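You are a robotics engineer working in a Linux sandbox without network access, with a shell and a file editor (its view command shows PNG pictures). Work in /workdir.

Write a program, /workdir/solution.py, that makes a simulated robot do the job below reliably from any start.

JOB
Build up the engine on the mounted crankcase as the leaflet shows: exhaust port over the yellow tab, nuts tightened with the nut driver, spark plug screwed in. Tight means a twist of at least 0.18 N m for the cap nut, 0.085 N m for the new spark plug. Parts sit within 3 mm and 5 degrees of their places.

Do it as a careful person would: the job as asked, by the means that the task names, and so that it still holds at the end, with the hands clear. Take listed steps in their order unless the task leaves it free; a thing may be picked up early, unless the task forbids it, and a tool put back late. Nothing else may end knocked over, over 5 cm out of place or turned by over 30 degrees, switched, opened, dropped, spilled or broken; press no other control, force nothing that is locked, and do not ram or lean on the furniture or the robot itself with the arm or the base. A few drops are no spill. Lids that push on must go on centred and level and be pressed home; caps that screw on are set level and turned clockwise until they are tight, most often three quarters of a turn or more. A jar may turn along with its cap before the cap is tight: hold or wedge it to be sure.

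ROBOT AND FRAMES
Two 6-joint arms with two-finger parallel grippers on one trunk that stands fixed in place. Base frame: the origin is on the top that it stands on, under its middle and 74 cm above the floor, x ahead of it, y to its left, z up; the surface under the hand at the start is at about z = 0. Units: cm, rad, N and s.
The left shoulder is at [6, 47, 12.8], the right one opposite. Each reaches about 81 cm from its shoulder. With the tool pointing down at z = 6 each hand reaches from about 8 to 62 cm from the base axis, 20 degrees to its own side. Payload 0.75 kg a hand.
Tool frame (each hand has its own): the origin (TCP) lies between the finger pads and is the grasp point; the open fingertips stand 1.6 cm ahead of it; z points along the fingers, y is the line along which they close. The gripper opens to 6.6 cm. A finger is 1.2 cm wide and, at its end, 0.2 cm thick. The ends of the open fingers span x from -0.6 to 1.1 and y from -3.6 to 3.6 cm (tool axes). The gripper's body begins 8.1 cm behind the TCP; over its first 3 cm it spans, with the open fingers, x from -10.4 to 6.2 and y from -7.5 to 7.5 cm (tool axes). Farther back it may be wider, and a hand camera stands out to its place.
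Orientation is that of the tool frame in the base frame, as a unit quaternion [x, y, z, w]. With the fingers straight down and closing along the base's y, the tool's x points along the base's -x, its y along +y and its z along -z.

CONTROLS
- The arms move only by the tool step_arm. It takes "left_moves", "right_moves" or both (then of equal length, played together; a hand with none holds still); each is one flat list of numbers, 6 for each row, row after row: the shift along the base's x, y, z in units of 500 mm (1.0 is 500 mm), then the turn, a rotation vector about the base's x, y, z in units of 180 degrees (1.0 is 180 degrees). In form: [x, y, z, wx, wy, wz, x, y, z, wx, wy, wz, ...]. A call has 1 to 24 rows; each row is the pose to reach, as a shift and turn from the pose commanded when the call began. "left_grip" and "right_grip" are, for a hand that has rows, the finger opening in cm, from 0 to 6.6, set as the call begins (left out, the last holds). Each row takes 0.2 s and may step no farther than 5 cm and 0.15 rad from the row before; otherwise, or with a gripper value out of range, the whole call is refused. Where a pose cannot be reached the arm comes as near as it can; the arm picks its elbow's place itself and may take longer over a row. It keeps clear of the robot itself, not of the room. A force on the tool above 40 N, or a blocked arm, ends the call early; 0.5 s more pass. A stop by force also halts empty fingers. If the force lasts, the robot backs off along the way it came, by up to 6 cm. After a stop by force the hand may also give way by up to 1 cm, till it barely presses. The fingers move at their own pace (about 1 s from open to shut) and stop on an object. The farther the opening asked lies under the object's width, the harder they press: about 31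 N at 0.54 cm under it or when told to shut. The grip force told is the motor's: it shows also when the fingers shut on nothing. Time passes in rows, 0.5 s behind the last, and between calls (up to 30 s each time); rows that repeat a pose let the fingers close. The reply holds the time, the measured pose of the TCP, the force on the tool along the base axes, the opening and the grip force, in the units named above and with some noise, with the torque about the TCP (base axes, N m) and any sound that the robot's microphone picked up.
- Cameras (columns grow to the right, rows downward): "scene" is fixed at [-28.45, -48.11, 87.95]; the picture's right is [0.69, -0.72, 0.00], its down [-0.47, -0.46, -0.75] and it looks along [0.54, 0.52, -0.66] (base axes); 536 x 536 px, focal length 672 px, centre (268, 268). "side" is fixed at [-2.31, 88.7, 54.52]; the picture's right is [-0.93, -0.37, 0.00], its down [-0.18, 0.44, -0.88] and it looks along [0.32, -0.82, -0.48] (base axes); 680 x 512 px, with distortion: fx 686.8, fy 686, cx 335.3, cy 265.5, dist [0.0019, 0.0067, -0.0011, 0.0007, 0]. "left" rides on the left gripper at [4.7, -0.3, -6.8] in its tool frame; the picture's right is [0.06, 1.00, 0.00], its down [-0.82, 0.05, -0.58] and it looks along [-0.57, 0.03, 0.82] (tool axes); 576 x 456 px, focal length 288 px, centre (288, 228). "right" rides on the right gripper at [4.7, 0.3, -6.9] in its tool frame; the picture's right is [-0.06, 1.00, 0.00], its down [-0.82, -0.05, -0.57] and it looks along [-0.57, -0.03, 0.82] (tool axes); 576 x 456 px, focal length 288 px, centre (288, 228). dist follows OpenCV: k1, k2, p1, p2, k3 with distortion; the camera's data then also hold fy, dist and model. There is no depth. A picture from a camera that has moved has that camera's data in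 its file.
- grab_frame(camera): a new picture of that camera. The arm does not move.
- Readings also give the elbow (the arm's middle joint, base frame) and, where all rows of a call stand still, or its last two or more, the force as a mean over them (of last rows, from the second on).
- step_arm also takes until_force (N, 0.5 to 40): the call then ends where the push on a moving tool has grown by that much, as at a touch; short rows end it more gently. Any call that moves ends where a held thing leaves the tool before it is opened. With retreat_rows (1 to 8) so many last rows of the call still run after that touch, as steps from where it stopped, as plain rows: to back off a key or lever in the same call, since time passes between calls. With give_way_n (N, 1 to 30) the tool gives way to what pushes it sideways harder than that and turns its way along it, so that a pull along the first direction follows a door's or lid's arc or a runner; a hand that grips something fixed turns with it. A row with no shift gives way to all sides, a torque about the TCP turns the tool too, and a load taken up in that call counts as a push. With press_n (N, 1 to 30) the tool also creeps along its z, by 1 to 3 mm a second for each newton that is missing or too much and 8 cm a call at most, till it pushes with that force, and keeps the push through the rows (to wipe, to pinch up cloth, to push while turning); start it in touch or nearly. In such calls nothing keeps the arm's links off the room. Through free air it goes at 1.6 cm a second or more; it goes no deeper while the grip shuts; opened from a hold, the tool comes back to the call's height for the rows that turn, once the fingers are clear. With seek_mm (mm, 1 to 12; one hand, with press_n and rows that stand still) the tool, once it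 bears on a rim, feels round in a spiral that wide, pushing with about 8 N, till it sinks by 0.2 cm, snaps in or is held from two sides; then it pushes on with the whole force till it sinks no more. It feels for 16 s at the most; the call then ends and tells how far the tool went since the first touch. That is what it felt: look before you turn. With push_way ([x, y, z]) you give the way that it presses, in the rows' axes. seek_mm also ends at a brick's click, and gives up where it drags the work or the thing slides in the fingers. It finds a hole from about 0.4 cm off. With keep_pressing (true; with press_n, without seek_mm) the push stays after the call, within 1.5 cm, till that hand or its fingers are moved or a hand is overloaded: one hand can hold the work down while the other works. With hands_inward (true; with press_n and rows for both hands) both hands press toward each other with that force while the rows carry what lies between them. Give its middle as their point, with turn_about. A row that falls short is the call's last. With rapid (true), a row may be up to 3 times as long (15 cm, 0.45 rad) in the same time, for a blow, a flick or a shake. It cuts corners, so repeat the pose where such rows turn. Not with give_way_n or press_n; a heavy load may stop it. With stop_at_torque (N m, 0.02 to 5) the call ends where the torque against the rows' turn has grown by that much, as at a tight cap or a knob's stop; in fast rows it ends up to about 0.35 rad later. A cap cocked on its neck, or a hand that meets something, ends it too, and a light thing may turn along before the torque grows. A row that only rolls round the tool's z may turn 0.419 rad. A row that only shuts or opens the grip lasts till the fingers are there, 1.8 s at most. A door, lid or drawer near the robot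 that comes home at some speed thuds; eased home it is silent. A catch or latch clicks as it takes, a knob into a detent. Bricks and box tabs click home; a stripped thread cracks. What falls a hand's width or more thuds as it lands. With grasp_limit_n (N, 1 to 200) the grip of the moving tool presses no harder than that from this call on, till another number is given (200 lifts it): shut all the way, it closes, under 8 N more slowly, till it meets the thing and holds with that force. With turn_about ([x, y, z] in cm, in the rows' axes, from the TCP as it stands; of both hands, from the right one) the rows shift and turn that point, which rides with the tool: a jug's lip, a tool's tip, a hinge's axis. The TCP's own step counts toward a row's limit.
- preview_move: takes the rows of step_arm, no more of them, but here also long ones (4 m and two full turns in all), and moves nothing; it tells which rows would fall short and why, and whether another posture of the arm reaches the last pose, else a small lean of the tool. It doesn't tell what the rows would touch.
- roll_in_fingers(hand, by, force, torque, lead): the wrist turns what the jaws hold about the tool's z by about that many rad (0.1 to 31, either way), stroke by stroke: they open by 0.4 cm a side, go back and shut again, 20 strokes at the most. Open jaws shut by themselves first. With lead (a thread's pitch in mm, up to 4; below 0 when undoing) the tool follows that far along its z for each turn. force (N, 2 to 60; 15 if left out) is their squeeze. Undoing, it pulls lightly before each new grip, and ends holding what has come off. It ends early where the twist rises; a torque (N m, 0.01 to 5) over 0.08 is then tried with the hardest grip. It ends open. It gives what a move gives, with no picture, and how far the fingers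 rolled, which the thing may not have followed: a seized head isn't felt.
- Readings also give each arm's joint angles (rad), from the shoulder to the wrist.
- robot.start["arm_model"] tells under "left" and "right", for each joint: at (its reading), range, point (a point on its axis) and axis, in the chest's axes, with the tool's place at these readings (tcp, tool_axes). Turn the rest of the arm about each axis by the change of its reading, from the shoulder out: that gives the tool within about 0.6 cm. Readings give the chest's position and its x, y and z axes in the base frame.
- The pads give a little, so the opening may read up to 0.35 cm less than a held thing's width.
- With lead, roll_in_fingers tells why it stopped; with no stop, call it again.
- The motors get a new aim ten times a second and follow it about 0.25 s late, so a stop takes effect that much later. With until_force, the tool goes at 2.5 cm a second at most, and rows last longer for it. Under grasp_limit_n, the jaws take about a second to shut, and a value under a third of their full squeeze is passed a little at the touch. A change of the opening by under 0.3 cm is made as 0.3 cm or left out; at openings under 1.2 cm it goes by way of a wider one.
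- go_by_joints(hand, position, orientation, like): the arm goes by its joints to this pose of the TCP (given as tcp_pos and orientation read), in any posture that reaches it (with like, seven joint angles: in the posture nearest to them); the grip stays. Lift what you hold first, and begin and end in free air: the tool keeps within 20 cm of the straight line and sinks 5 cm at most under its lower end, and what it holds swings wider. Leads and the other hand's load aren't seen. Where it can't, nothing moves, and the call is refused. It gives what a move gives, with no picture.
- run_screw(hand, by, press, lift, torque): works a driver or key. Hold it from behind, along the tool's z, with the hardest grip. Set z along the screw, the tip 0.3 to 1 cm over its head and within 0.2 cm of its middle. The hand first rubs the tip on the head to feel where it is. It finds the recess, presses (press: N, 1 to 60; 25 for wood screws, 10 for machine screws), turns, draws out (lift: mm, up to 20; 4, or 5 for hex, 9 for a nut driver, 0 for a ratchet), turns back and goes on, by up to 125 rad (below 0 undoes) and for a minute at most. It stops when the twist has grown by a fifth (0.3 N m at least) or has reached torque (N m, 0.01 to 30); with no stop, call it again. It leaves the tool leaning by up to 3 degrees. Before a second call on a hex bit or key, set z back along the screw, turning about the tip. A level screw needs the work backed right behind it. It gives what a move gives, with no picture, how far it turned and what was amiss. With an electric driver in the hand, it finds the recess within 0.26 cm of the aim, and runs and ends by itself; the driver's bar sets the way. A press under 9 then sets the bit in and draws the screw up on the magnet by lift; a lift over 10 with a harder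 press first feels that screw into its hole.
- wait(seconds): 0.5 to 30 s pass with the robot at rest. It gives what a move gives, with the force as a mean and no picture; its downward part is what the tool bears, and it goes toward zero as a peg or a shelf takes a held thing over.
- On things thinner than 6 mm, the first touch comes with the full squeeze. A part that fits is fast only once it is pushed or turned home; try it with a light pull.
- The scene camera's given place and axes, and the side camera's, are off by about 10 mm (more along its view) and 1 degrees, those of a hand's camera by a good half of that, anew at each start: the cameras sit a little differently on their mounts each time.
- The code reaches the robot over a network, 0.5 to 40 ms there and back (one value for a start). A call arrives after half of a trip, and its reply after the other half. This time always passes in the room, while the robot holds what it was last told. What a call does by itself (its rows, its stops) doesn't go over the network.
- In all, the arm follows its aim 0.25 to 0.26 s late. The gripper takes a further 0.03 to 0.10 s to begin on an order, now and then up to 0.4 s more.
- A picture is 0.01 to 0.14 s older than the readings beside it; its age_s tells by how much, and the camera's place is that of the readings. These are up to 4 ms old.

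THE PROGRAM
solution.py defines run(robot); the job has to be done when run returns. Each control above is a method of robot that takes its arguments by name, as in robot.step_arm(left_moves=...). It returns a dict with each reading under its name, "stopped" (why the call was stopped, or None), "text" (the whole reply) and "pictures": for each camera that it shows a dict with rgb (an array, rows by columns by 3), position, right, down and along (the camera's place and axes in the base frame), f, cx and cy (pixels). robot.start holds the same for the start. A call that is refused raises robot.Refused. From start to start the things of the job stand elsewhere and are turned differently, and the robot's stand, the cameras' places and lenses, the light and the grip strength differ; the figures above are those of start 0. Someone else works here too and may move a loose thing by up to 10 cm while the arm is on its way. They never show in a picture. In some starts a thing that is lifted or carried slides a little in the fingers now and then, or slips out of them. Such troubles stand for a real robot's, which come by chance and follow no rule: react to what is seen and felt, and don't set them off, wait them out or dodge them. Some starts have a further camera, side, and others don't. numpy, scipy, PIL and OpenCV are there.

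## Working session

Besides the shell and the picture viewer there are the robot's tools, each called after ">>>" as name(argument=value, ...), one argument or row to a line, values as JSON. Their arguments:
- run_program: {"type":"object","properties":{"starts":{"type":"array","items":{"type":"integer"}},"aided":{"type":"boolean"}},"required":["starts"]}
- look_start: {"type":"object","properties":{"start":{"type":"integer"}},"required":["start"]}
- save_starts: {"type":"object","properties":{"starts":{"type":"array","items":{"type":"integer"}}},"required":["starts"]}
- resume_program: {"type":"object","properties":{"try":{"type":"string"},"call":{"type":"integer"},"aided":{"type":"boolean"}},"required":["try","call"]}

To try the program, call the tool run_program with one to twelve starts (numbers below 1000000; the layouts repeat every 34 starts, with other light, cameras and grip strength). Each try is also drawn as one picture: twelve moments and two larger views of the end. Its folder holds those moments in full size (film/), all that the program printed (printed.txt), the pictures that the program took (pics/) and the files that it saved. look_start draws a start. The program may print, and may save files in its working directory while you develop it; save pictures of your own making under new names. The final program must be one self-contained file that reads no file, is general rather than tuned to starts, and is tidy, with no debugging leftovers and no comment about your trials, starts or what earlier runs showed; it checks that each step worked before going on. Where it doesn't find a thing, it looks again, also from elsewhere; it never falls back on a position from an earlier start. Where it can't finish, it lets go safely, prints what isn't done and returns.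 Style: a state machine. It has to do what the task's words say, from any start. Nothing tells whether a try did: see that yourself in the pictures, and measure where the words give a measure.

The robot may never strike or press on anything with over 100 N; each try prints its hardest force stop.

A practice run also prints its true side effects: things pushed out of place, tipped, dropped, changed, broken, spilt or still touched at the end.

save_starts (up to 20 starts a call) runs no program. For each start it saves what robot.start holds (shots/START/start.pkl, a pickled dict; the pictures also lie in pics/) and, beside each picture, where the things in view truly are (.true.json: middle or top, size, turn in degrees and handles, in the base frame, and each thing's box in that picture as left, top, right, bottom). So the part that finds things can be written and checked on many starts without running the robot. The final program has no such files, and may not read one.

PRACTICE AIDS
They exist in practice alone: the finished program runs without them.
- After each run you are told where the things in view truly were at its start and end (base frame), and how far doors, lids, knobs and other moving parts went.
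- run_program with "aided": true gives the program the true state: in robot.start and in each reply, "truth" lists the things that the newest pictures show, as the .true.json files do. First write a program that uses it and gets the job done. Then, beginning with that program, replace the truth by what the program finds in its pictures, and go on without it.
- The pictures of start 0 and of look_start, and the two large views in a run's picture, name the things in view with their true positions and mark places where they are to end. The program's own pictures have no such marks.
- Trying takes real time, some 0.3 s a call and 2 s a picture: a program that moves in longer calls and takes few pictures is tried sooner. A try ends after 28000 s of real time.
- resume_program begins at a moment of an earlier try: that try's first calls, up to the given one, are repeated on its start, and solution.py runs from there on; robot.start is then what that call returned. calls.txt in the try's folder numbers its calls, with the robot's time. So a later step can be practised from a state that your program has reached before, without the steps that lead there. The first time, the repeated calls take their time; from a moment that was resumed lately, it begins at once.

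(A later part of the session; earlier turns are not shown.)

```bash
cd /workdir; cat src/a_geometry.py src/b_arm.py src/c_view.py
```

```text
"""Builds up the blower engine: gaskets, barrel, head, cap nuts and spark plug.

Lengths are in cm and angles in rad. The arms' readings are off by some degrees, so the program first
calibrates both arms from hand-camera pictures; all planning is then done in that calibrated frame.
"""
import collections
import itertools

import cv2
import numpy as np
from scipy import ndimage
from scipy.sparse import csgraph
from scipy.spatial.transform import Rotation

# ----------------------------------------------------------------------------- geometry

X, Y, Z = np.eye(3)
DEG = np.pi / 180


def vec(*values):
    return np.array(values, float)


def norm(v):
    return np.linalg.norm(v, axis=-1)


def unit(v):
    return v / (norm(v)[..., None] + 1e-12)


def turn(w):
    """Rotation matrix of a rotation vector."""
    return cv2.Rodrigues(np.array(w, float))[0]


def turn_of(R):
    """Rotation vector of a rotation matrix."""
    return Rotation.from_matrix(R).as_rotvec()


def wrap(angle, period=2 * np.pi):
    return (angle + period / 2) % period - period / 2


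def skew(v):
    return np.cross(np.eye(3), v[..., None, :])


class Pose:
    """A rigid transform: position p and axes R (as columns)."""

    def __init__(self, p=(0, 0, 0), R=np.eye(3)):
        self.p, self.R = np.array(p, float), np.array(R, float)

    def __matmul__(self, other):
        return Pose(self(other.p), self.R @ other.R)

    def __call__(self, points):
        return np.asarray(points, float) @ self.R.T + self.p

    def local(self, points):
        return (np.asarray(points, float) - self.p) @ self.R

    def inv(self):
        return Pose(-self.p @ self.R, self.R.T)

    def moved(self, shift, rotation=(0, 0, 0)):
        """Shifted and turned about its own origin, along the parent's axes."""
        return Pose(self.p + shift, turn(rotation) @ self.R)

    def raised(self, height):
        return self.moved(height * Z)

    def to(self, other):
        """The shift and turn that lead to the other pose."""
        return np.r_[other.p - self.p, turn_of(other.R @ self.R.T)]

    @property
    def yaw(self):
        return np.arctan2(self.R[1, 0], self.R[0, 0])

    @property
    def tilt(self):
        return np.arccos(np.clip(self.R[2, 2], -1, 1))


def upright(p, yaw=0.0):
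    return Pose(p, turn(yaw * Z))


def about(centre, angle, rise=0.0):
    """A turn about the upright through a point."""
    return upright(centre + rise * Z, angle) @ Pose(-centre)


def axes_along(direction):
    """Axes whose z lies along a direction and whose y is level."""
    return turn(np.arctan2(direction[1], direction[0]) * Z) @ turn(np.arctan2(norm(direction[:2]), direction[2]) * Y)


def pointing_down(yaw, pitch=0.0, lean=0.0):
    """Tool axes with the fingers down; the camera is on the side opposite to yaw."""
    return turn(yaw * Z) @ turn(pitch * Y) @ turn(lean * X) @ np.diag([-1.0, 1.0, -1.0])


def box_points(low, high, gap=2.0):
    axes = [np.linspace(a, b, 2 + int((b - a) / gap)) for a, b in zip(low, high)]
    points = np.array(list(itertools.product(*axes)))
    return points[np.any((points == low) | (points == high), 1)]


def jacobian(function, x, step=1e-3):
    """How the pose function(x) shifts and turns with each element of x."""
    here = function(x)
    return np.array([here.to(function(x + step * e)) for e in np.eye(len(x))]).T / step


# ----------------------------------------------------------------------------- arms

UPPER_ARM, ELBOW_BEND, FOREARM, HAND = np.hypot(30, 6), np.arctan2(6, 30), 30.0, 19.97
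JOINT_LOW = vec(-2.95, -1.75, 0.42, -2.95, 0.25, -2.92)
JOINT_HIGH = vec(2.95, 1.17, 3.0, 2.95, 2.13, 2.92)
# How far each joint trails its aim as it turns down or up: a constant, and a part for each link that gravity pulls on.
FRICTION_LAG = DEG * np.array([
    [(-0.2, 0, 0, 0), (-0.85, -1.6, -0.75, -0.35), (0.3, 0, -1.25, -0.34), (-0.15, 0, 0, 0), (-0.15, 0, 0, -0.13), (-0.17, 0, 0, 0)],
    [(0.14, 0, 0, 0), (0.35, -0.64, -0.2, -0.05), (0.45, 0, -0.45, -0.11), (0.2, 0, 0, 0), (0.19, 0, 0, -0.24), (0.2, 0, 0, 0)]])
OPEN = 6.6


class Trouble(Exception):
    """A step did not work out."""


class Arm:
    """One arm: its calibrated kinematics and its moves.

    q are joint angles as they are read. The calibration holds the joints' offsets (0:6), the shift and turn of
    the hand camera on its mount (6:12), and the shift and tilt of the arm's base (12:17).
    """

    def __init__(self, robot, side):
        self.robot, self.side = robot, side
        self.sign = -1 if side == "left" else 1
        self.shoulder = vec(6, -47 * self.sign, 12.8)
        self.calibration = np.zeros(17)
        self.bias = np.zeros(3)
        self.friction = FRICTION_LAG.copy()
        self.take_readings(robot.start)
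        self.aim = self.read
        self.mount = self.read.inv() @ camera_pose(robot.start["pictures"][side])

    # kinematics

    def links(self, q):
        """Elbow, wrist and tool pose of the ideal arm."""
        waist, slope = turn(self.sign * q[0] * Z), q[1] + q[2]
        elbow = self.shoulder + UPPER_ARM * waist @ vec(np.sin(q[1] + ELBOW_BEND), 0, np.cos(q[1] + ELBOW_BEND))
        fore = waist @ turn(slope * Y)
        wrist = elbow + FOREARM * fore[:, 2]
        R = fore @ turn(self.sign * q[3] * Z) @ turn(q[4] * Y) @ turn(self.sign * q[5] * Z)
        return elbow, wrist, Pose(wrist + HAND * R[:, 2], R)

    def ideal_pose(self, q):
        return self.links(q)[2]

    def ideal_joints(self, pose):
        wrist = pose.p - HAND * pose.R[:, 2] - self.shoulder
        waist = np.arctan2(wrist[1], wrist[0])
        cosine = np.clip((wrist @ wrist - UPPER_ARM ** 2 - FOREARM ** 2) / (2 * UPPER_ARM * FOREARM), -1, 1)
        bend = np.arccos(cosine)
        slope = np.arctan2(norm(wrist[:2]), wrist[2]) - np.arctan2(FOREARM * np.sin(bend), UPPER_ARM + FOREARM * cosine)
        M = (turn(waist * Z) @ turn((slope + bend) * Y)).T @ pose.R
        return vec(self.sign * waist, slope - ELBOW_BEND, bend + ELBOW_BEND, self.sign * np.arctan2(M[1, 2], M[0, 2]),
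                   np.arccos(np.clip(M[2, 2], -1, 1)), self.sign * np.arctan2(M[2, 1], -M[2, 0]))

    def base_error(self, calibration):
        R = turn(np.r_[calibration[15:17], 0])
        return Pose(self.shoulder + calibration[12:15] - R @ self.shoulder, R)

    def tool_at(self, q, calibration=None):
        c = self.calibration if calibration is None else calibration
        return self.base_error(c) @ self.ideal_pose(q + c[:6])

    def camera_on_tool(self, calibration=None):
        c = self.calibration if calibration is None else calibration
        return self.mount.moved(c[6:9], c[9:12])

    def camera_at(self, q, calibration=None):
        return self.tool_at(q, calibration) @ self.camera_on_tool(calibration)

    def joints_for(self, tool):
        return self.ideal_joints(self.base_error(self.calibration).inv() @ tool) - self.calibration[:6]

    def reaches(self, tool, margin=0.0):
        q = self.joints_for(tool)
        return bool(np.all(q > JOINT_LOW + margin) and np.all(q < JOINT_HIGH - margin))

    def lag_band(self, q):
        """The lags between which friction holds each joint still."""
        hand = turn((q[1] + q[2]) * Y) @ turn(q[3] * Z) @ turn(q[4] * Y)
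        return self.friction @ vec(1, np.sin(q[1] + ELBOW_BEND), np.sin(q[1] + q[2]), hand[0, 2])

    @property
    def tool(self):
        return self.tool_at(self.q)

    # readings

    def take_readings(self, reply):
        """The joint readings give the better orientation, the pose reading the better position."""
        angles = np.array(reply[self.side + "_joint angles"], float)[[0, 1, 3, 4, 5, 6]]
        self.read = Pose(reply[self.side + "_tcp_pos"] + self.bias, self.ideal_pose(angles).R)
        self.q = self.ideal_joints(self.read)
        self.width = reply[self.side + "_width"]
        self.torque = reply[self.side + "_moment"][2]
        self.force = np.array(reply[self.side + "_wrist_force"], float)
        self.reply = reply

    def learn_bias(self, views):
        """Parts the camera's given place on the tool from a constant offset in the pose readings."""
        rates = np.concatenate([np.c_[view.read.R, np.eye(3)] for view in views])
        found = np.linalg.lstsq(rates, np.concatenate([view.given.p - view.read.p for view in views]), rcond=None)[0]
        self.mount = Pose(found[:3], Rotation.from_matrix([view.read.R.T @ view.given.R for view in views]).mean().as_matrix())
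        self.aim, self.bias = self.aim.moved(found[3:] - self.bias), found[3:]
        self.take_readings(self.reply)

    def call(self, control, **arguments):
        """Calls a control that leaves the arm's aim where the arm ends."""
        self.take_readings(getattr(self.robot, control)(**arguments))
        return self.reply

    def look(self):
        return View(self, self.robot.grab_frame(camera=self.side)["pictures"][self.side])

    # moves

    def play(self, aims, grip=None, **options):
        """Plays ideal tool poses as rows. Returns why the arm was stopped, or None."""
        for first in range(0, len(aims), 20):
            chunk = aims[first:first + 20]
            rows = np.array([self.aim.to(aim) for aim in chunk]) / vec(50, 50, 50, np.pi, np.pi, np.pi)
            arguments = {self.side + "_moves": rows.ravel().tolist(), **options}
            if grip is not None and first == 0:
                arguments[self.side + "_grip"] = float(np.clip(grip, 0, OPEN))
            stopped = self.call("step_arm", **arguments)["stopped"]
            self.aim = self.read if stopped else chunk[-1]
            if stopped:
                return stopped
        return None

    def follow(self, path, grip=None, insist=False, wait=0, rest=0, **options):
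        """Runs through joint angles, each joint aimed ahead by the lag that its friction causes."""
        lag = self.ideal_joints(self.aim) - self.q
        beyond = (lag - np.clip(lag, *self.lag_band(self.q))) * insist
        aims, last = [self.aim], self.q
        for q in path:
            low, high = self.lag_band(q) + (np.minimum(beyond, 0), np.maximum(beyond, 0))
            lag, last = np.clip(lag + 10 * (q - last), low, high), q
            aims += steps_between(aims[-1], self.ideal_pose(q + lag), 4.9, 0.44 if options.get("rapid") else 0.147)
        return self.play(aims[:1] * wait + aims[1:] + aims[-1:] * rest, grip, **options)

    def swing(self, tool, grip=None, pace=1.0):
        """Goes to a pose by the joints, through free air."""
        start, goal = self.q, self.joints_for(tool)
        fine = np.linspace(start, goal, 61)
        poses = [self.ideal_pose(q) for q in fine]
        effort = np.r_[0, np.cumsum([max(norm(d[:3]) / 4.2, norm(d[3:]) / 0.135) + 1e-6
                                     for d in (a.to(b) for a, b in zip(poses, poses[1:]))])] / pace
        count = int(np.ceil(effort[-1]))
        marks = np.r_[np.linspace(0, 1, count + 1)[1:-1], 1 - 0.35 / count, 1] * effort[-1]
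        path = [start + (goal - start) * s for s in np.interp(marks, effort, np.linspace(0, 1, 61))]
        if self.follow(path, grip, rest=1):
            raise Trouble("the %s arm was stopped on its way" % self.side)
        lag = self.ideal_joints(self.aim) - self.q
        for j in np.flatnonzero(abs(goal - start) > 3 * DEG):
            way = int(goal[j] > start[j])
            self.friction[way, j, 0] += 0.12 * np.clip(lag[j] - self.lag_band(self.q)[way, j], -0.6 * DEG, 0.6 * DEG)

    def glide(self, tool, step=1.5, grip=None, **options):
        """Goes to a pose in a straight line. Returns why the arm was stopped, or None."""
        path = [self.joints_for(pose) for pose in steps_between(self.tool, tool, step, 0.12)]
        return self.follow(path, grip, **options)

    def settle(self, tool, point, within=0.1, tries=4):
        """Nudges the joints, the light ones by preference, till a point of the tool is over its place."""
        tip, scale = Pose(point), vec(within, within, 0.2, 1.2 * DEG, 1.2 * DEG, 0.6 * DEG)
        for attempt in range(tries + 1):
            miss = (self.tool @ tip).to(tool @ tip)
            trace("   miss", miss[:3], miss[3:] / DEG)
            if (norm(miss[:2]) < within * (1 + 0.15 * attempt) and abs(miss[5]) < 1.0 * DEG) or attempt == tries:
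                return
            J, wanted = jacobian(lambda q: self.tool_at(q) @ tip, self.q) / scale[:, None], miss * (1, 1, 0, 1, 1, 1) / scale
            for free in ([0, 3, 4, 5], [0, 2, 3, 4, 5], [0, 1, 2, 3, 4, 5]):
                change = np.zeros(6)
                change[free] = np.linalg.lstsq(J[:, free], wanted, rcond=None)[0]
                if norm(J @ change - wanted) < 1.1:
                    break
            self.follow([self.q + np.where(abs(change) > 0.04 * DEG, change, 0)], insist=True, rest=1)

    def lower(self, tool, point, step=0.5, within=0.15):
        """Glides down to a pose, and insists if a point of the tool stays too high."""
        for insist in (False, True, True):
            if self.tool(point)[2] - tool(point)[2] > within and self.glide(tool, step, insist=insist):
                raise Trouble("the %s hand met something on its way down" % self.side)

    def descend(self, poses, point, within):
        """Comes down by way of some poses, and centres a point of the tool at each."""
        for pose in poses:
            self.lower(pose, point)
            self.settle(pose, point, within)

    def twist(self, tool, centre, angle, step=0.14, sink=0.0, **options):
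        """Turns the hand from a pose, clockwise about the upright through a point; it eases in and out."""
        count = int(np.ceil(abs(angle) / step))
        shares = np.linspace(0, 1, count + 1)[1:]
        if count > 1 and step > 0.15:
            shares = np.r_[0.35 / count, (shares[:-1] + shares[1:]) / 2 - 0.15 / count, 1 - 0.25 / count, 1]
        path = [self.joints_for(about(centre, -share * angle, -share * sink) @ tool) for share in shares]
        return self.follow(path, **options, **({"rapid": True} if step > 0.15 else {}))

    def press(self, force, **options):
        """Creeps down till it pushes with the force."""
        self.play([self.aim] * 2, press_n=force, push_way=[0, 0, -1], **options)
        self.anchor()

    def anchor(self):
        """Makes the arm's aim known again after a stop, or a control that moved it by itself."""
        aim, before = self.ideal_pose(self.q + self.lag_band(self.q).mean(0)), self.tool
        self.call("go_by_joints", hand=self.side, position=(aim.p - self.bias).tolist(),
                  orientation=Rotation.from_matrix(aim.R).as_quat().tolist(), like=list(self.reply[self.side + "_joint angles"]))
        self.aim = aim
        trace("   anchor", before.to(self.tool)[:3], before.to(self.tool)[3:] / DEG)

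    def set_grip(self, width, force=None):
        options = {} if force is None else {"grasp_limit_n": force}
        self.play([self.aim] * (1 if force is None else 5), width, **options)


def steps_between(start, goal, shift, angle):
    """Poses on the straight way to the goal, no farther apart than given."""
    way = start.to(goal)
    count = max(1, int(np.ceil(max(norm(way[:3]) / shift, norm(way[3:]) / angle))))
    return [start.moved(way[:3] * k / count, way[3:] * k / count) for k in range(1, count + 1)]


# ----------------------------------------------------------------------------- pictures

FOCAL, CENTRE, COLUMNS, ROWS = 288.0, vec(287.5, 227.5), 576, 456
LENS = np.array([[FOCAL, 0, CENTRE[0]], [0, FOCAL, CENTRE[1]], [0, 0, 1]])
PIXELS = np.stack(np.meshgrid(np.arange(COLUMNS), np.arange(ROWS)), -1).astype(np.float32)
TIP_Z = 1.6
TIP = vec(0.35, 0, TIP_Z)


def hand_at(point, yaw, pitch=0.0, lean=0.0):
    """The tool pose that has the middle of the fingertips at a point."""
    R = pointing_down(yaw, pitch, lean)
    return Pose(point - R @ TIP, R)


def pivot(angle):
    """A turn about the line between the fingertips, in the tool's frame."""
    return Pose(TIP, turn(angle * Y)) @ Pose(-TIP)


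def camera_pose(picture):
    u, _, vt = np.linalg.svd(np.array([picture["right"], picture["down"], picture["along"]], float).T)
    return Pose(picture["position"], u @ vt)


def project(camera, points):
    local = camera.local(points)
    return FOCAL * local[..., :2] / np.maximum(local[..., 2:], 0.5) + CENTRE


def sample(image, pixels):
    """The image's values at pixel places (rows by columns by 2)."""
    pixels = np.asarray(pixels, np.float32)
    return cv2.remap(image, pixels[..., 0], pixels[..., 1], cv2.INTER_LINEAR, borderMode=cv2.BORDER_REPLICATE)


def finger_edges(width, side):
    """Start and end of a finger's three outer edges as its camera sees them (tool frame)."""
    inner, outer = side * width / 2, side * (width / 2 + 0.11)
    top, low = vec(0.854, inner, TIP_Z), vec(-0.161, inner, TIP_Z)
    back = vec(0.854, outer, TIP_Z)
    along_back, along_low = vec(0.191, side * 0.467, -1), vec(-0.36, side * 0.1, -1)
    return [(back + 0.15 * along_back, back + 3.0 * along_back),
            (low + 0.2 * (top - low), top + 0.15 * (low - top)),
            (low + 4.5 * along_low, low + 0.2 * along_low)]


class View:
    """A picture of a hand camera, with the arm's posture when it was taken."""

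    def __init__(self, arm, picture):
        self.arm, self.width = arm, arm.width
        self.rgb = np.ascontiguousarray(picture["rgb"], np.uint8)
        self.read, self.given = arm.read.moved(-arm.bias), camera_pose(picture)
        self.place()

    def place(self, margin=5):
        """Takes the camera's pose and the fingers' outline from the arm's calibration."""
        self.q = self.arm.ideal_joints(self.given @ self.arm.mount.inv())
        self.tool, self.camera = self.arm.tool_at(self.q), self.arm.camera_at(self.q)
        hidden = np.zeros((ROWS, COLUMNS), np.uint8)
        for side in (-1, 1):
            (back, far_back), _, (far_low, low) = (project(self.arm.camera_on_tool(), np.array(edge))
                                                   for edge in finger_edges(self.width, side))
            knuckle = far_back + 0.15 * (far_back - back)
            outline = [back - 0.06 * (far_back - back), knuckle, knuckle + (side * 200, -12), knuckle + (side * 900, 200),
                       low + 4 * (far_low - low), low - 0.05 * (far_low - low)]
            cv2.fillPoly(hidden, [np.round(outline).astype(np.int32)], 1)
        self.free = 1 - cv2.dilate(hidden, np.ones((2 * margin + 1,) * 2, np.uint8))
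        self.free[[0, 1, -2, -1]] = self.free[:, [0, 1, -2, -1]] = 0

    def project(self, points):
        return project(self.camera, points)

    def shows(self, pixels):
        column, row = np.moveaxis(np.clip(np.round(pixels), 0, (COLUMNS - 1, ROWS - 1)).astype(int), -1, 0)
        return self.free[row, column] > 0

    def rays(self, pixels):
        return unit(np.concatenate([(pixels - CENTRE) / FOCAL, np.ones_like(pixels[..., :1])], -1) @ self.camera.R.T)

    def weight(self):
        """How well each pixel shows the table: steeply from above is best."""
        steep = np.maximum(-self.rays(PIXELS[4::8, 4::8])[..., 2] - 0.45, 0).astype(np.float32) / 0.55
        return cv2.resize(steep, (COLUMNS, ROWS)) * self.free

    def colours(self, points):
        """The logarithms of the colours at points."""
        return np.log(sample(self.rgb, self.project(points)[None])[0] + 12.0)

    def paint(self, image, points, value):
        """Fills what the hull of some points covers."""
        points = points[self.camera.local(points)[:, 2] > 1]
        if len(points) > 2:
            cv2.fillConvexPoly(image, cv2.convexHull(self.project(points).round().astype(np.int32)), value)


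def find_edges(image, pixels, normals, reach, polarity=0):
    """How far along each normal the best edge lies, and its contrast. Polarity 1 asks for dark to light."""
    steps = np.arange(-reach - 1.5, reach + 1.6, 0.5)
    along = normals[:, ::-1] * (1, -1)
    profile = sum(sample(image, (pixels + k * along)[:, None] + steps[:, None] * normals[:, None]).astype(np.float32)
                  for k in (-1, 0, 1)) / 3
    rise = profile[:, 4:] - profile[:, :-4]
    contrast = np.maximum(polarity * rise.mean(-1), 0) if polarity else np.sqrt((rise ** 2).mean(-1))
    left, middle, right = contrast[:, :-2], contrast[:, 1:-1], contrast[:, 2:]
    steps = steps[3:-3]
    score = np.where((middle >= left) & (middle > right), np.sqrt(middle) * np.exp(-0.5 * (steps / reach) ** 2), 0)
    pick = np.arange(len(pixels)), score.argmax(1)
    bend = np.minimum(left[pick] - 2 * middle[pick] + right[pick], -1e-3)
    return steps[pick[1]] + np.clip(0.25 * (left[pick] - right[pick]) / bend, -0.3, 0.3), middle[pick] * (score[pick] > 0)


def image_normals(camera, points, tangents):
    pixels = project(camera, points)
    along = unit(project(camera, points + 0.05 * tangents) - pixels)
    return pixels, along[:, ::-1] * (1, -1)


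def pixel_gradient(camera, points):
    """How the pixel of each point moves with the point (n by 2 by 3)."""
    local = camera.local(points)
    depth = np.maximum(local[:, 2], 0.5)[:, None]
    return FOCAL / depth[..., None] * (camera.R.T[:2] - (local[:, :2] / depth)[..., None] * camera.R[:, 2])
```

```bash
cd /workdir; cat src/d_calibrate.py src/e_outline.py src/f_things.py
```

```text
# ----------------------------------------------------------------------------- calibration

CALIBRATION_SPREAD = np.r_[vec(1, 0.7, 0.7, 3, 3, 3) * DEG, [0.6] * 3, [0.5 * DEG] * 3, [0.12] * 3, [0.25 * DEG] * 2]


def table_mask(rgb):
    red, green, blue = np.moveaxis(cv2.GaussianBlur(rgb, (0, 0), 1).astype(np.float32) + 1, -1, 0)
    return ((green > 1.06 * red) & (green < 1.7 * red) & (green > 1.04 * blue) & (green > 50)).astype(np.uint8)


def feature_tracks(views):
    """Spots seen in several views, each as a list of (view, pixel, whether it lies on the table top)."""
    sift, matcher = cv2.SIFT_create(contrastThreshold=0.008, enable_precise_upscale=True), cv2.BFMatcher()
    pixels, looks, on_table, parent = [], [], [], {}
    for view in views:
        grey = cv2.cvtColor(view.rgb, cv2.COLOR_RGB2GRAY)
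        spots, descriptors = sift.detectAndCompute(grey, cv2.erode(view.free, np.ones((9, 9))))
        room = cv2.distanceTransform(table_mask(view.rgb), cv2.DIST_L2, 3)
        pixels.append(np.array([s.pt for s in spots]))
        looks.append(descriptors)
        on_table.append([room[int(s.pt[1]), int(s.pt[0])] > 1.5 * s.size + 2 for s in spots])

    def root(item):
        while parent.setdefault(item, item) != item:
            item = parent[item]
        return item

    for a, b in itertools.combinations([k for k in range(len(views)) if len(pixels[k]) > 12], 2):
        pairs = np.array([(m.queryIdx, m.trainIdx) for m, rival in matcher.knnMatch(looks[a], looks[b], k=2)
                          if m.distance < 0.75 * rival.distance])
        if len(pairs) >= 12:
            _, agree = cv2.findEssentialMat(pixels[a][pairs[:, 0]], pixels[b][pairs[:, 1]], LENS, cv2.RANSAC, 0.999, 0.8, 300)
            if agree is not None and agree.sum() >= 10:
                for i, j in pairs[agree.ravel() > 0]:
                    parent[root((a, i))] = root((b, j))
    tracks = {}
    for k, i in list(parent):
        tracks.setdefault(root((k, i)), []).append((k, pixels[k][i], on_table[k][i]))
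    return [track for track in tracks.values() if len({k for k, _, _ in track}) == len(track)]


def rough_mount(arm, width, image):
    """The shift of the camera on its mount that puts the open fingers' tips where the picture shows them."""
    grey = cv2.GaussianBlur(image[..., 1], (0, 0), 1)
    dark = cv2.morphologyEx((grey < 0.55 * np.median(grey[:150])).astype(np.uint8), cv2.MORPH_OPEN, np.ones((3, 3)))
    labels, tips = cv2.connectedComponents(dark)[1], []
    for columns in (slice(60, 280), slice(296, 516)):
        half = labels[:, columns]
        rows, cols = np.nonzero(half == 1 + np.bincount(half[300:].ravel(), minlength=2)[1:].argmax())
        if not len(rows):
            raise Trouble("the %s camera does not show the fingers" % arm.side)
        tips.append((columns.start + cols[rows == rows.min()].mean(), rows.min() - 1))
    corners, shift = np.array([(0.854, side * (width / 2 + 0.11), TIP_Z) for side in (-1, 1)]), np.zeros(3)
    for _ in range(4):
        camera = arm.mount.moved(shift)
        shift += np.linalg.lstsq(pixel_gradient(camera, corners).reshape(4, 3), (project(camera, corners) - tips).ravel(),
                                 rcond=None)[0]
    return shift


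def fit_mount(arm, outlines):
    """Fits the camera's mount to the fingers' edges in (opening, picture) pairs. Returns its information matrix."""
    arm.calibration[6:12] = np.r_[rough_mount(arm, *outlines[0]), 0, 0, 0]
    for reach in (8, 6, 4, 3, 2, 2):
        camera, H = arm.camera_on_tool(), np.diag(CALIBRATION_SPREAD[6:12] ** -2)
        g = H @ arm.calibration[6:12]
        for (width, image), side in itertools.product(outlines, (-1, 1)):
            inside = project(camera, vec(0.3, side * (width / 2 + 0.6), -0.4))
            for (start, end), count in zip(finger_edges(width, side), (20, 10, 20)):
                points = np.linspace(start, end, count)
                pixels, normals = image_normals(camera, points, unit(end - start))
                normals *= np.sign(((pixels - inside) * normals).sum(1))[:, None]
                offsets, contrast = find_edges(image, pixels, normals, reach, polarity=1)
                moves = np.einsum("ni,nij->nj", normals, pixel_gradient(camera, points))
                rates = np.c_[-moves, np.cross(moves, points - camera.p)]
                weight = (contrast > 15) * (5 / reach) ** 2 / (1 + (3 * offsets / reach) ** 2)
                H += rates.T * weight @ rates
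                g -= rates.T * weight @ offsets
        arm.calibration[6:12] -= np.linalg.solve(H, g)
    return H


def calibrate(arms, views, finger_views):
    """Bundle adjustment of both arms' calibrations. Returns the spots' places and the median miss in pixels."""
    prior = np.diag(np.tile(CALIBRATION_SPREAD ** -2, 2))
    for k, arm in enumerate(arms):
        own = [view for view in views if view.arm is arm]
        outlines = [(own[-1].width, np.percentile([view.rgb for view in own], 60, 0).astype(np.uint8))]
        outlines += [(view.width, view.rgb) for view in finger_views if view.arm is arm]
        arm.calibration = np.zeros(17)
        arm.learn_bias(own)
        prior[17 * k + 6:17 * k + 12, 17 * k + 6:17 * k + 12] = fit_mount(arm, outlines)
        for view in own:
            view.place()
    spots, flat, seen = [], [], []
    for track in feature_tracks(views):
        across = [np.eye(3) - np.outer(ray, ray) for ray in (views[k].rays(pixel) for k, pixel, _ in track)]
        if np.linalg.eigvalsh(sum(across))[0] > 0.015:
            spot = np.linalg.solve(sum(across), sum(m @ views[k].camera.p for m, (k, _, _) in zip(across, track)))
            if -8 < spot[2] < 30:
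                seen += [(k, len(spots), *pixel) for k, pixel, _ in track]
                spots.append(spot)
                flat.append(all(on_table for _, _, on_table in track))
    if len(spots) < 60:
        raise Trouble("the pictures show too little to calibrate the arms")
    spots, flat, seen = np.array(spots), np.array(flat), np.array(seen)
    view_of, spot_of, pixels = seen[:, 0].astype(int), seen[:, 1].astype(int), seen[:, 2:]
    owner = [arms.index(view.arm) for view in views]
    first = np.array([arm.calibration for arm in arms])
    state = first.copy()
    for step in range(26):
        scale = max(0.6, 20 * 0.7 ** step)
        if step % 6 == 0:
            twists = np.zeros((len(views), 6, 2, 17))
            for twist, view, k in zip(twists, views, owner):
                twist[:, k] = jacobian(lambda c: view.arm.camera_at(view.q, c), state[k])
        miss, by_spot, by_state = np.zeros((len(seen), 2)), np.zeros((len(seen), 2, 3)), np.zeros((len(seen), 2, 34))
        for index, (view, k) in enumerate(zip(views, owner)):
            rows, camera = view_of == index, view.arm.camera_at(view.q, state[k])
            points = spots[spot_of[rows]]
            miss[rows], by_spot[rows] = project(camera, points) - pixels[rows], pixel_gradient(camera, points)
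            by_state[rows] = np.concatenate([-by_spot[rows], by_spot[rows] @ skew(points - camera.p)], 2) \
                @ twists[index].reshape(6, 34)
        weight = 2 * (1 + (norm(miss) / scale) ** 2) ** (-0.5 if step < 14 else -1)
        by_spot, by_state, wmiss = by_spot * weight[:, None, None], by_state * weight[:, None, None], miss * weight[:, None]
        spot_h, spot_g, link = np.tile(np.eye(3) * 1e-3, (len(spots), 1, 1)), np.zeros((len(spots), 3)), np.zeros((len(spots), 34, 3))
        np.add.at(spot_h, spot_of, by_spot.transpose(0, 2, 1) @ by_spot)
        np.add.at(spot_g, spot_of, np.einsum("nij,ni->nj", by_spot, wmiss))
        np.add.at(link, spot_of, by_state.transpose(0, 2, 1) @ by_spot)
        level = flat * (20 / scale) ** 2 / (1 + (4 * spots[:, 2] / scale) ** 2) ** 2
        spot_h[:, 2, 2] += level
        spot_g[:, 2] += level * spots[:, 2]
        spot_h, rates = np.linalg.inv(spot_h), by_state.reshape(-1, 34)
        H = rates.T @ rates + prior - np.einsum("mij,mkj->ik", link @ spot_h, link)
        g = rates.T @ wmiss.ravel() + prior @ (state - first).ravel() - np.einsum("mij,mj->i", link @ spot_h, spot_g)
        change = -np.linalg.solve(H, g)
        state += change.reshape(2, 17)
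        spots -= np.einsum("mij,mj->mi", spot_h, spot_g + change @ link)
    for arm, calibration in zip(arms, state):
        arm.calibration = calibration
    for view in views:
        view.place()
    worst = np.zeros(len(spots))
    np.maximum.at(worst, spot_of, norm(miss))
    return spots[worst < 1.0], float(np.median(norm(miss)))


# ----------------------------------------------------------------------------- shapes and their outlines

Fit = collections.namedtuple("Fit", "pose share count")


def ring(radius, z, corners=24, centre=(0, 0)):
    """A regular polygon whose sides touch a circle; one side faces +y."""
    angles = np.pi / 2 + (np.arange(corners) + 0.5) * 2 * np.pi / corners
    return np.c_[centre + radius / np.cos(np.pi / corners) * np.c_[np.cos(angles), np.sin(angles)], np.full(corners, z)]


def square(half_x, half_y, z, rounding=0.0):
    if not rounding:
        return ring(1, z, 4) * (half_x, half_y, 1)
    points = ring(rounding, z)
    return points + np.sign(points) * (half_x - rounding, half_y - rounding, 0)


def block(low, high):
    """A box as a solid."""
    middle, half = np.add(low, high) / 2, np.subtract(high, low) / 2
    return [middle + square(half[0], half[1], z) for z in (-half[2], half[2])]


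def turned(*profile, corners=24, centre=(0, 0)):
    """The solids between successive (radius, height) pairs."""
    rings = [ring(radius, z, corners, centre) for radius, z in profile]
    return list(zip(rings, rings[1:]))


class Shape:
    """Convex solids, each between a lower and an upper ring of corners, and flat rings drawn on them as marks.

    Mute solids hide what lies behind them, but their own edges are not looked for.
    """

    def __init__(self, solids=(), marks=(), mute=(), gap=0.15):
        edges, self.planes = [], []
        for k, (low, high) in enumerate([*solids, *mute]):
            ahead = np.roll(low, -1, 0), np.roll(high, -1, 0)
            sides = unit(np.cross(ahead[0] - low, high - low))
            caps = [sign * unit(np.cross(rim, after).sum(0)) for sign, rim, after in zip((-1, 1), (low, high), ahead)]
            normals = np.r_[sides, caps]
            self.planes.append((normals, (normals * np.r_[low, low[:1], high[:1]]).sum(1)))
            if k < len(solids):
                edges += zip(low, high, np.roll(sides, 1, 0), sides)
                for rim, after, cap in zip((low, high), ahead, caps):
                    edges += zip(rim, after, sides, itertools.repeat(cap))
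        for mark in marks:
            edges += zip(mark, np.roll(mark, -1, 0), itertools.repeat(Z), itertools.repeat(-Z))
        samples, run = [], 0.0
        for start, end, one, other in edges:
            length = norm(end - start)
            samples += [(start + (end - start) * along / length, unit(end - start), one, other)
                        for along in np.arange((gap / 2 - run) % gap, length, gap)]
            run += length
        self.samples = np.array(samples).reshape(-1, 4, 3)

    def hides(self, points, eye):
        hidden = np.zeros(len(points), bool)
        for normals, offsets in self.planes:
            depth, rate = offsets - 0.02 - points @ normals.T, (eye - points) @ normals.T + 1e-9
            cut = depth / rate
            hidden |= np.where(rate < 0, cut, 0).max(1) < np.where(rate > 0, cut, 1).min(1)
        return hidden

    def outline(self, eye):
        """The points and tangents of the edges that show from an eye (in the shape's own frame)."""
        points, tangents, one, other = self.samples.transpose(1, 0, 2)
        facing = [((eye - points) * normals).sum(1) > 0 for normals in (one, other)]
        shown = np.flatnonzero(np.where((one * other).sum(1) < 0.9, facing[0] | facing[1], facing[0] != facing[1]))
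        shown = shown[~self.hides(points[shown], eye)]
        return points[shown], tangents[shown]


def match_outline(view, shape, pose, reach):
    """The outline's visible points with their normals in the picture, and the edges found along these."""
    points, tangents = shape.outline(pose.local(view.camera.p))
    points = pose(points)
    pixels, normals = image_normals(view.camera, points, tangents @ pose.R.T)
    shown = view.shows(pixels) & view.shows(pixels + min(reach, 3) * normals) & view.shows(pixels - min(reach, 3) * normals)
    if not shown.any():
        return points[:0], normals[:0], np.zeros(0), np.zeros(0)
    return (points[shown], normals[shown], *find_edges(view.rgb, pixels[shown], normals[shown], reach))


def fit_outline(views, shape, pose, spread, reaches=(6, 4, 2.5, 2), axes=np.eye(3)):
    """Moves a thing's pose till its outline lies on the edges in the views.

    spread is how far the pose may be off: shifts along and turns about the given axes. Returns the pose, the share
    of the visible outline that the pictures bear out, and the number of such points.
    """
    frame = np.kron(np.eye(2), axes)
    first, stiffness = pose, frame / np.maximum(spread, 1e-4) ** 2 @ frame.T
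    for reach in reaches:
        rates, offsets, strong = [], [], []
        for view in views:
            points, normals, found, contrast = match_outline(view, shape, pose, reach)
            moves = np.einsum("ni,nij->nj", normals, pixel_gradient(view.camera, points))
            rates.append(np.c_[moves, np.cross(points - pose.p, moves)])
            offsets.append(found)
            strong.append(np.clip((contrast - 4) / 12, 0, 1))
        rates, offsets, strong = map(np.concatenate, (rates, offsets, strong))
        if len(offsets) < 12:
            return Fit(first, 0.0, 0.0)
        change, drift = np.zeros(6), first.to(pose)
        for scale in (reach, reach / 2, reach / 3, reach / 4):
            weight = strong / (1 + ((offsets - rates @ change) / scale) ** 2) ** 2 / max(scale, 1) ** 2
            change = np.linalg.solve(rates.T * weight @ rates + stiffness, rates.T * weight @ offsets - stiffness @ drift)
        pose = pose.moved(change[:3], change[3:])
    borne = strong * (abs(offsets - rates @ change) < 1.2)
    return Fit(pose, float(borne.mean()), float(borne.sum()))


# ----------------------------------------------------------------------------- the things of the job
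# Each thing's frame has its origin in the middle of its underside and z along its axis.

PLATE_TOP, DECK, PISTON_TOP, STUD_TOP = 0.8, 9.8, 12.5, 17.6
GASKET, BARREL, HEAD_PLATE, HEAD, NUT, PLUG, PLUG_THREAD, DRIVER = 0.15, 5.4, 1.22, 2.62, 1.45, 5.68, 1.09, 13.8
REST_TOP, STAND_FLOOR, STAND_TOP = 1.5, 1.6, 4.0
BARREL_SEAT = DECK + GASKET
HEAD_SEAT = BARREL_SEAT + BARREL + GASKET
NUT_SEAT = HEAD_SEAT + HEAD_PLATE
STUDS = 2.15 * np.array([(-1, -1), (1, 1), (-1, 1), (1, -1)])
# Weights on the logarithms of red, green and blue that bring out a colour.
YELLOW, GREEN, BROWN, TEAL, BRIGHT = vec(1, 1, -2), vec(-1.5, 2, -0.5), vec(2, -1.2, -0.8), vec(-2, 1, 1), vec(0.3, 0.3, 0.3)

Box = collections.namedtuple("Box", "pose low high")
Grip = collections.namedtuple("Grip", "height depths widths slack squeeze play")
Grasp = collections.namedtuple("Grasp", "tool width cost")
# How far a thing may lie off in the fingers: along the pads, across them and upward, then turned about these.
LOOSE_PLAY, SNUG_PLAY = vec(0.3, 0.1, 0.2, 0.02, 0.1, 0.03), vec(0.2, 0.03, 0.03, 0.005, 0.03, 0.01)


def box(half_x, half_y, bottom, top, centre=(0, 0)):
    return Box(Pose((*centre, 0)), (-half_x, -half_y, bottom), (half_x, half_y, top))


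def flange(half, z, bore):
    return [square(half, half, z, 0.6), ring(bore, z)] + [ring(0.435, z, centre=stud) for stud in STUDS]


def lying(radius, roll=0.0):
    """The resting pose of a thing on its side."""
    return Pose(radius * Z, turn(np.pi / 2 * X) @ turn(roll * Z))


def upside_down(height):
    return Pose(height * Z, turn(np.pi * X))


class Thing:
    """Something on the table, and where it is.

    shape is its outline and boxes its bulk; the first box has a flat top if it is a support. turns is how often the
    outline repeats round the axis, rests are the ways it can lie, and tints are (point, colour) marks that tell it
    from its like or tell its sides apart.
    """

    def __init__(self, name, shape, boxes, turns=1, rests=(Pose(),), tints=(), grip=None):
        self.name, self.shape, self.boxes, self.turns = name, shape, boxes, turns
        self.rests, self.tints, self.grip = rests, tints, grip
        self.pose = None
        self.points = np.concatenate([pose(box_points(low, high)) for pose, low, high in boxes])
        self.centre = (self.points.min(0) + self.points.max(0)) / 2 * Z
        self.radius = norm(self.points - self.centre).max()
        self.small = bool(self.radius < 3.5)

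    def bulk(self):
        return [] if self.pose is None else [Box(self.pose @ pose, low, high) for pose, low, high in self.boxes]

    def opening(self, grasp):
        return min(OPEN, grasp.width + self.grip.slack)

    def grasps(self):
        """Tool poses in the thing's frame. The fingers close across its axis, or on a small thing's ends."""
        height, depths, widths = self.grip[:3]
        count = self.turns * len(widths)
        for k, (shallow, depth) in itertools.product(range(count), enumerate(depths)):
            yaw, kind = k * 2 * np.pi / count, k % len(widths)
            for pitch in range(-165, 181, 15):
                yield Grasp(hand_at(height * Z, yaw, pitch * DEG) @ Pose(depth * Z), widths[kind], 0.4 * shallow + 0.3 * kind)
            if self.centre[2] < 1 and self.small:
                for lean in (-np.pi / 2, np.pi / 2):
                    yield Grasp(hand_at(self.centre, yaw, 0, lean) @ Pose(depth * Z), 2 * self.centre[2], 1 + 0.4 * shallow)


def make_crankcase():
    """Its yellow tab is on the -x side."""
    body = [box(3.5, 2.4, 0, 8.2), box(4, 1.8, 2.2, 8.2), box(3, 3, 6, DECK), box(0.8, 1.5, 7.9, 9.1, (-3.8, 0)),
            box(1.6, 1.8, 2.8, 8, (0, -4.2)), box(2.6, 0.7, 3.5, 7.3, (0, -5.3)), box(0.9, 8.1, 4.5, 6.3),
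            box(4.1, 1.7, 2.9, 7.9, (0, 4.6)), box(3.1, 1.7, 1.3, 9.5, (0, 4.6))]
    shape = Shape([rod for stud in STUDS for rod in turned((0.345, DECK), (0.335, STUD_TOP), centre=stud)],
                  [square(3, 3, DECK, 0.6), ring(2.0, PISTON_TOP), square(5.75, 7, PLATE_TOP)],
                  [block(pose(low) + 0.2, pose(high) - 0.2) for pose, low, high in body]
                  + turned((1.95, DECK), (1.95, PISTON_TOP)), 0.28)
    boxes = [box(5.75, 7, 0, PLATE_TOP), *body, box(2, 2, DECK, PISTON_TOP), *(box(0.35, 0.35, DECK, STUD_TOP, at) for at in STUDS),
             *(box(0.55, 0.55, 0, 1.25, at) for at in itertools.product((-4.8, 4.8), (-6, 6)))]
    return Thing("crankcase", shape, boxes, 2, tints=[((-4.1, y, 9.05), YELLOW / 2) for y in (-1, 1)])


def make_board(name, half_x, half_y, top):
    return Thing(name, Shape([block((-half_x, -half_y, 0), (half_x, half_y, top))], gap=0.35), [box(half_x, half_y, 0, top)],
                 4 if half_x == half_y else 2, tints=[((0, half_y - 0.6, top), BROWN)])


def make_leaflet():
    """A card that rises from the -y edge of its foot and leans back toward +y."""
    slope = Pose((0, -9.65, 0), turn(-33 * DEG * X))
    return Thing("leaflet", Shape(marks=[square(21, 9.65, 0.15)], gap=0.6), [Box(slope, (-21, 0, 0), (21, 11, 32))], 2,
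                 tints=[((x, y, 0), sign * BRIGHT / 2) for x in (-19, 0, 19) for y, sign in ((-9, 1), (-11, -1))])


def make_gasket(name, bore, colour):
    tints = [((x, y, GASKET), colour / 4) for x, y in 2.55 * np.array([(1, 0), (0, 1), (-1, 0), (0, -1)])]
    return Thing(name, Shape(marks=flange(2.95, GASKET, bore), gap=0.2), [box(2.95, 2.95, 0, GASKET)], 4, tints=tints,
                 grip=Grip(GASKET / 2, (0.52,), (5.9,), 0.7, 14, LOOSE_PLAY))


def make_barrel():
    """Its exhaust port is on the -x side."""
    shape = Shape(marks=flange(3.0, BARREL, 2.04), mute=[block((-2.85, -2.85, 0), (2.85, 2.85, BARREL))], gap=0.2)
    return Thing("barrel", shape, [box(3, 3, 0, BARREL), box(0.6, 1.4, 0.5, 3, (-3.6, 0))], 4,
                 tints=[((-3.75, y, 2.6), BROWN / 2) for y in (-0.6, 0.6)], grip=Grip(4.1, (0.8,), (6.0,), 0.6, 200, LOOSE_PLAY))


def make_head():
    fins = []
    for k, y in itertools.product(range(4), (-0.72, 0, 0.72)):
        low, high = block((1.0, y - 0.07, HEAD_PLATE - 0.1), (2.95, y + 0.07, HEAD - 0.05))
        high[high[:, 0] > 2, 2] -= 0.35
        fins.append([upright((0, 0, 0), k * np.pi / 2)(rim) for rim in (low, high)])
    shape = Shape([(square(3, 3, 0, 0.62), square(3, 3, HEAD_PLATE, 0.62))] + turned((1.3, HEAD_PLATE - 0.1), (1.3, HEAD)),
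                  [ring(0.74, HEAD)] + flange(3, HEAD_PLATE, 1)[2:], fins, 0.2)
    boxes = [box(3, 3, 0, HEAD_PLATE), box(3, 0.8, 0, HEAD - 0.1), box(0.8, 3, 0, HEAD - 0.1), box(0.95, 0.95, 0, HEAD)]
    return Thing("head", shape, boxes, 4, grip=Grip(1.1, (0.5,), (6.0,), 0.6, 200, LOOSE_PLAY))


def make_nut(number):
    shape = Shape(turned((0.645, 0), (0.645, 1.15), corners=6) + turned((0.53, 1.15), (0.4, 1.42)), [ring(0.38, 0, 6)], gap=0.08)
    return Thing("cap nut %d" % number, shape, [box(0.7, 0.65, 0, NUT)], 6, (Pose(), lying(0.65), upside_down(NUT)),
                 grip=Grip(0.7, (0.3, 0.15, 0.0), (1.3, 1.5), 0.9, 200, SNUG_PLAY))


def make_plug():
    shape = Shape(turned((0.65, 0), (0.65, PLUG_THREAD)) + turned((0.93, PLUG_THREAD), (0.93, 1.3))
                  + turned((0.95, 1.3), (0.95, 2.38), corners=6) + turned((0.64, 2.38), (0.55, 4.9))
                  + turned((0.27, 4.9), (0.27, PLUG)), gap=0.12)
    return Thing("spark plug", shape, [box(0.65, 0.65, 0, PLUG), box(1, 0.95, PLUG_THREAD, 2.38)], 6, (lying(0.95),),
                 [((0, 0, 3.5), BRIGHT), ((0, 0, 0.6), -BRIGHT)], Grip(1.9, (0.45, 0.25), (1.9, 2.2), 1.4, 200, SNUG_PLAY * 2))


def make_driver():
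    shape = Shape(turned((0.95, 0), (0.95, 2.4), (0.39, 2.85), (0.39, 6))
                  + turned((0.7, 6), (1.29, 6.7), (1.29, 13.3), (1.04, DRIVER), corners=6), gap=0.2)
    return Thing("nut driver", shape, [box(0.9, 0.9, 0, 6), box(1.4, 1.3, 6, DRIVER)], 6,
                 tints=[((0, 0, z), TEAL / 2) for z in (8, 12)], grip=Grip(8.0, (1.0,), (2.58,), 2.2, 200, LOOSE_PLAY))
```

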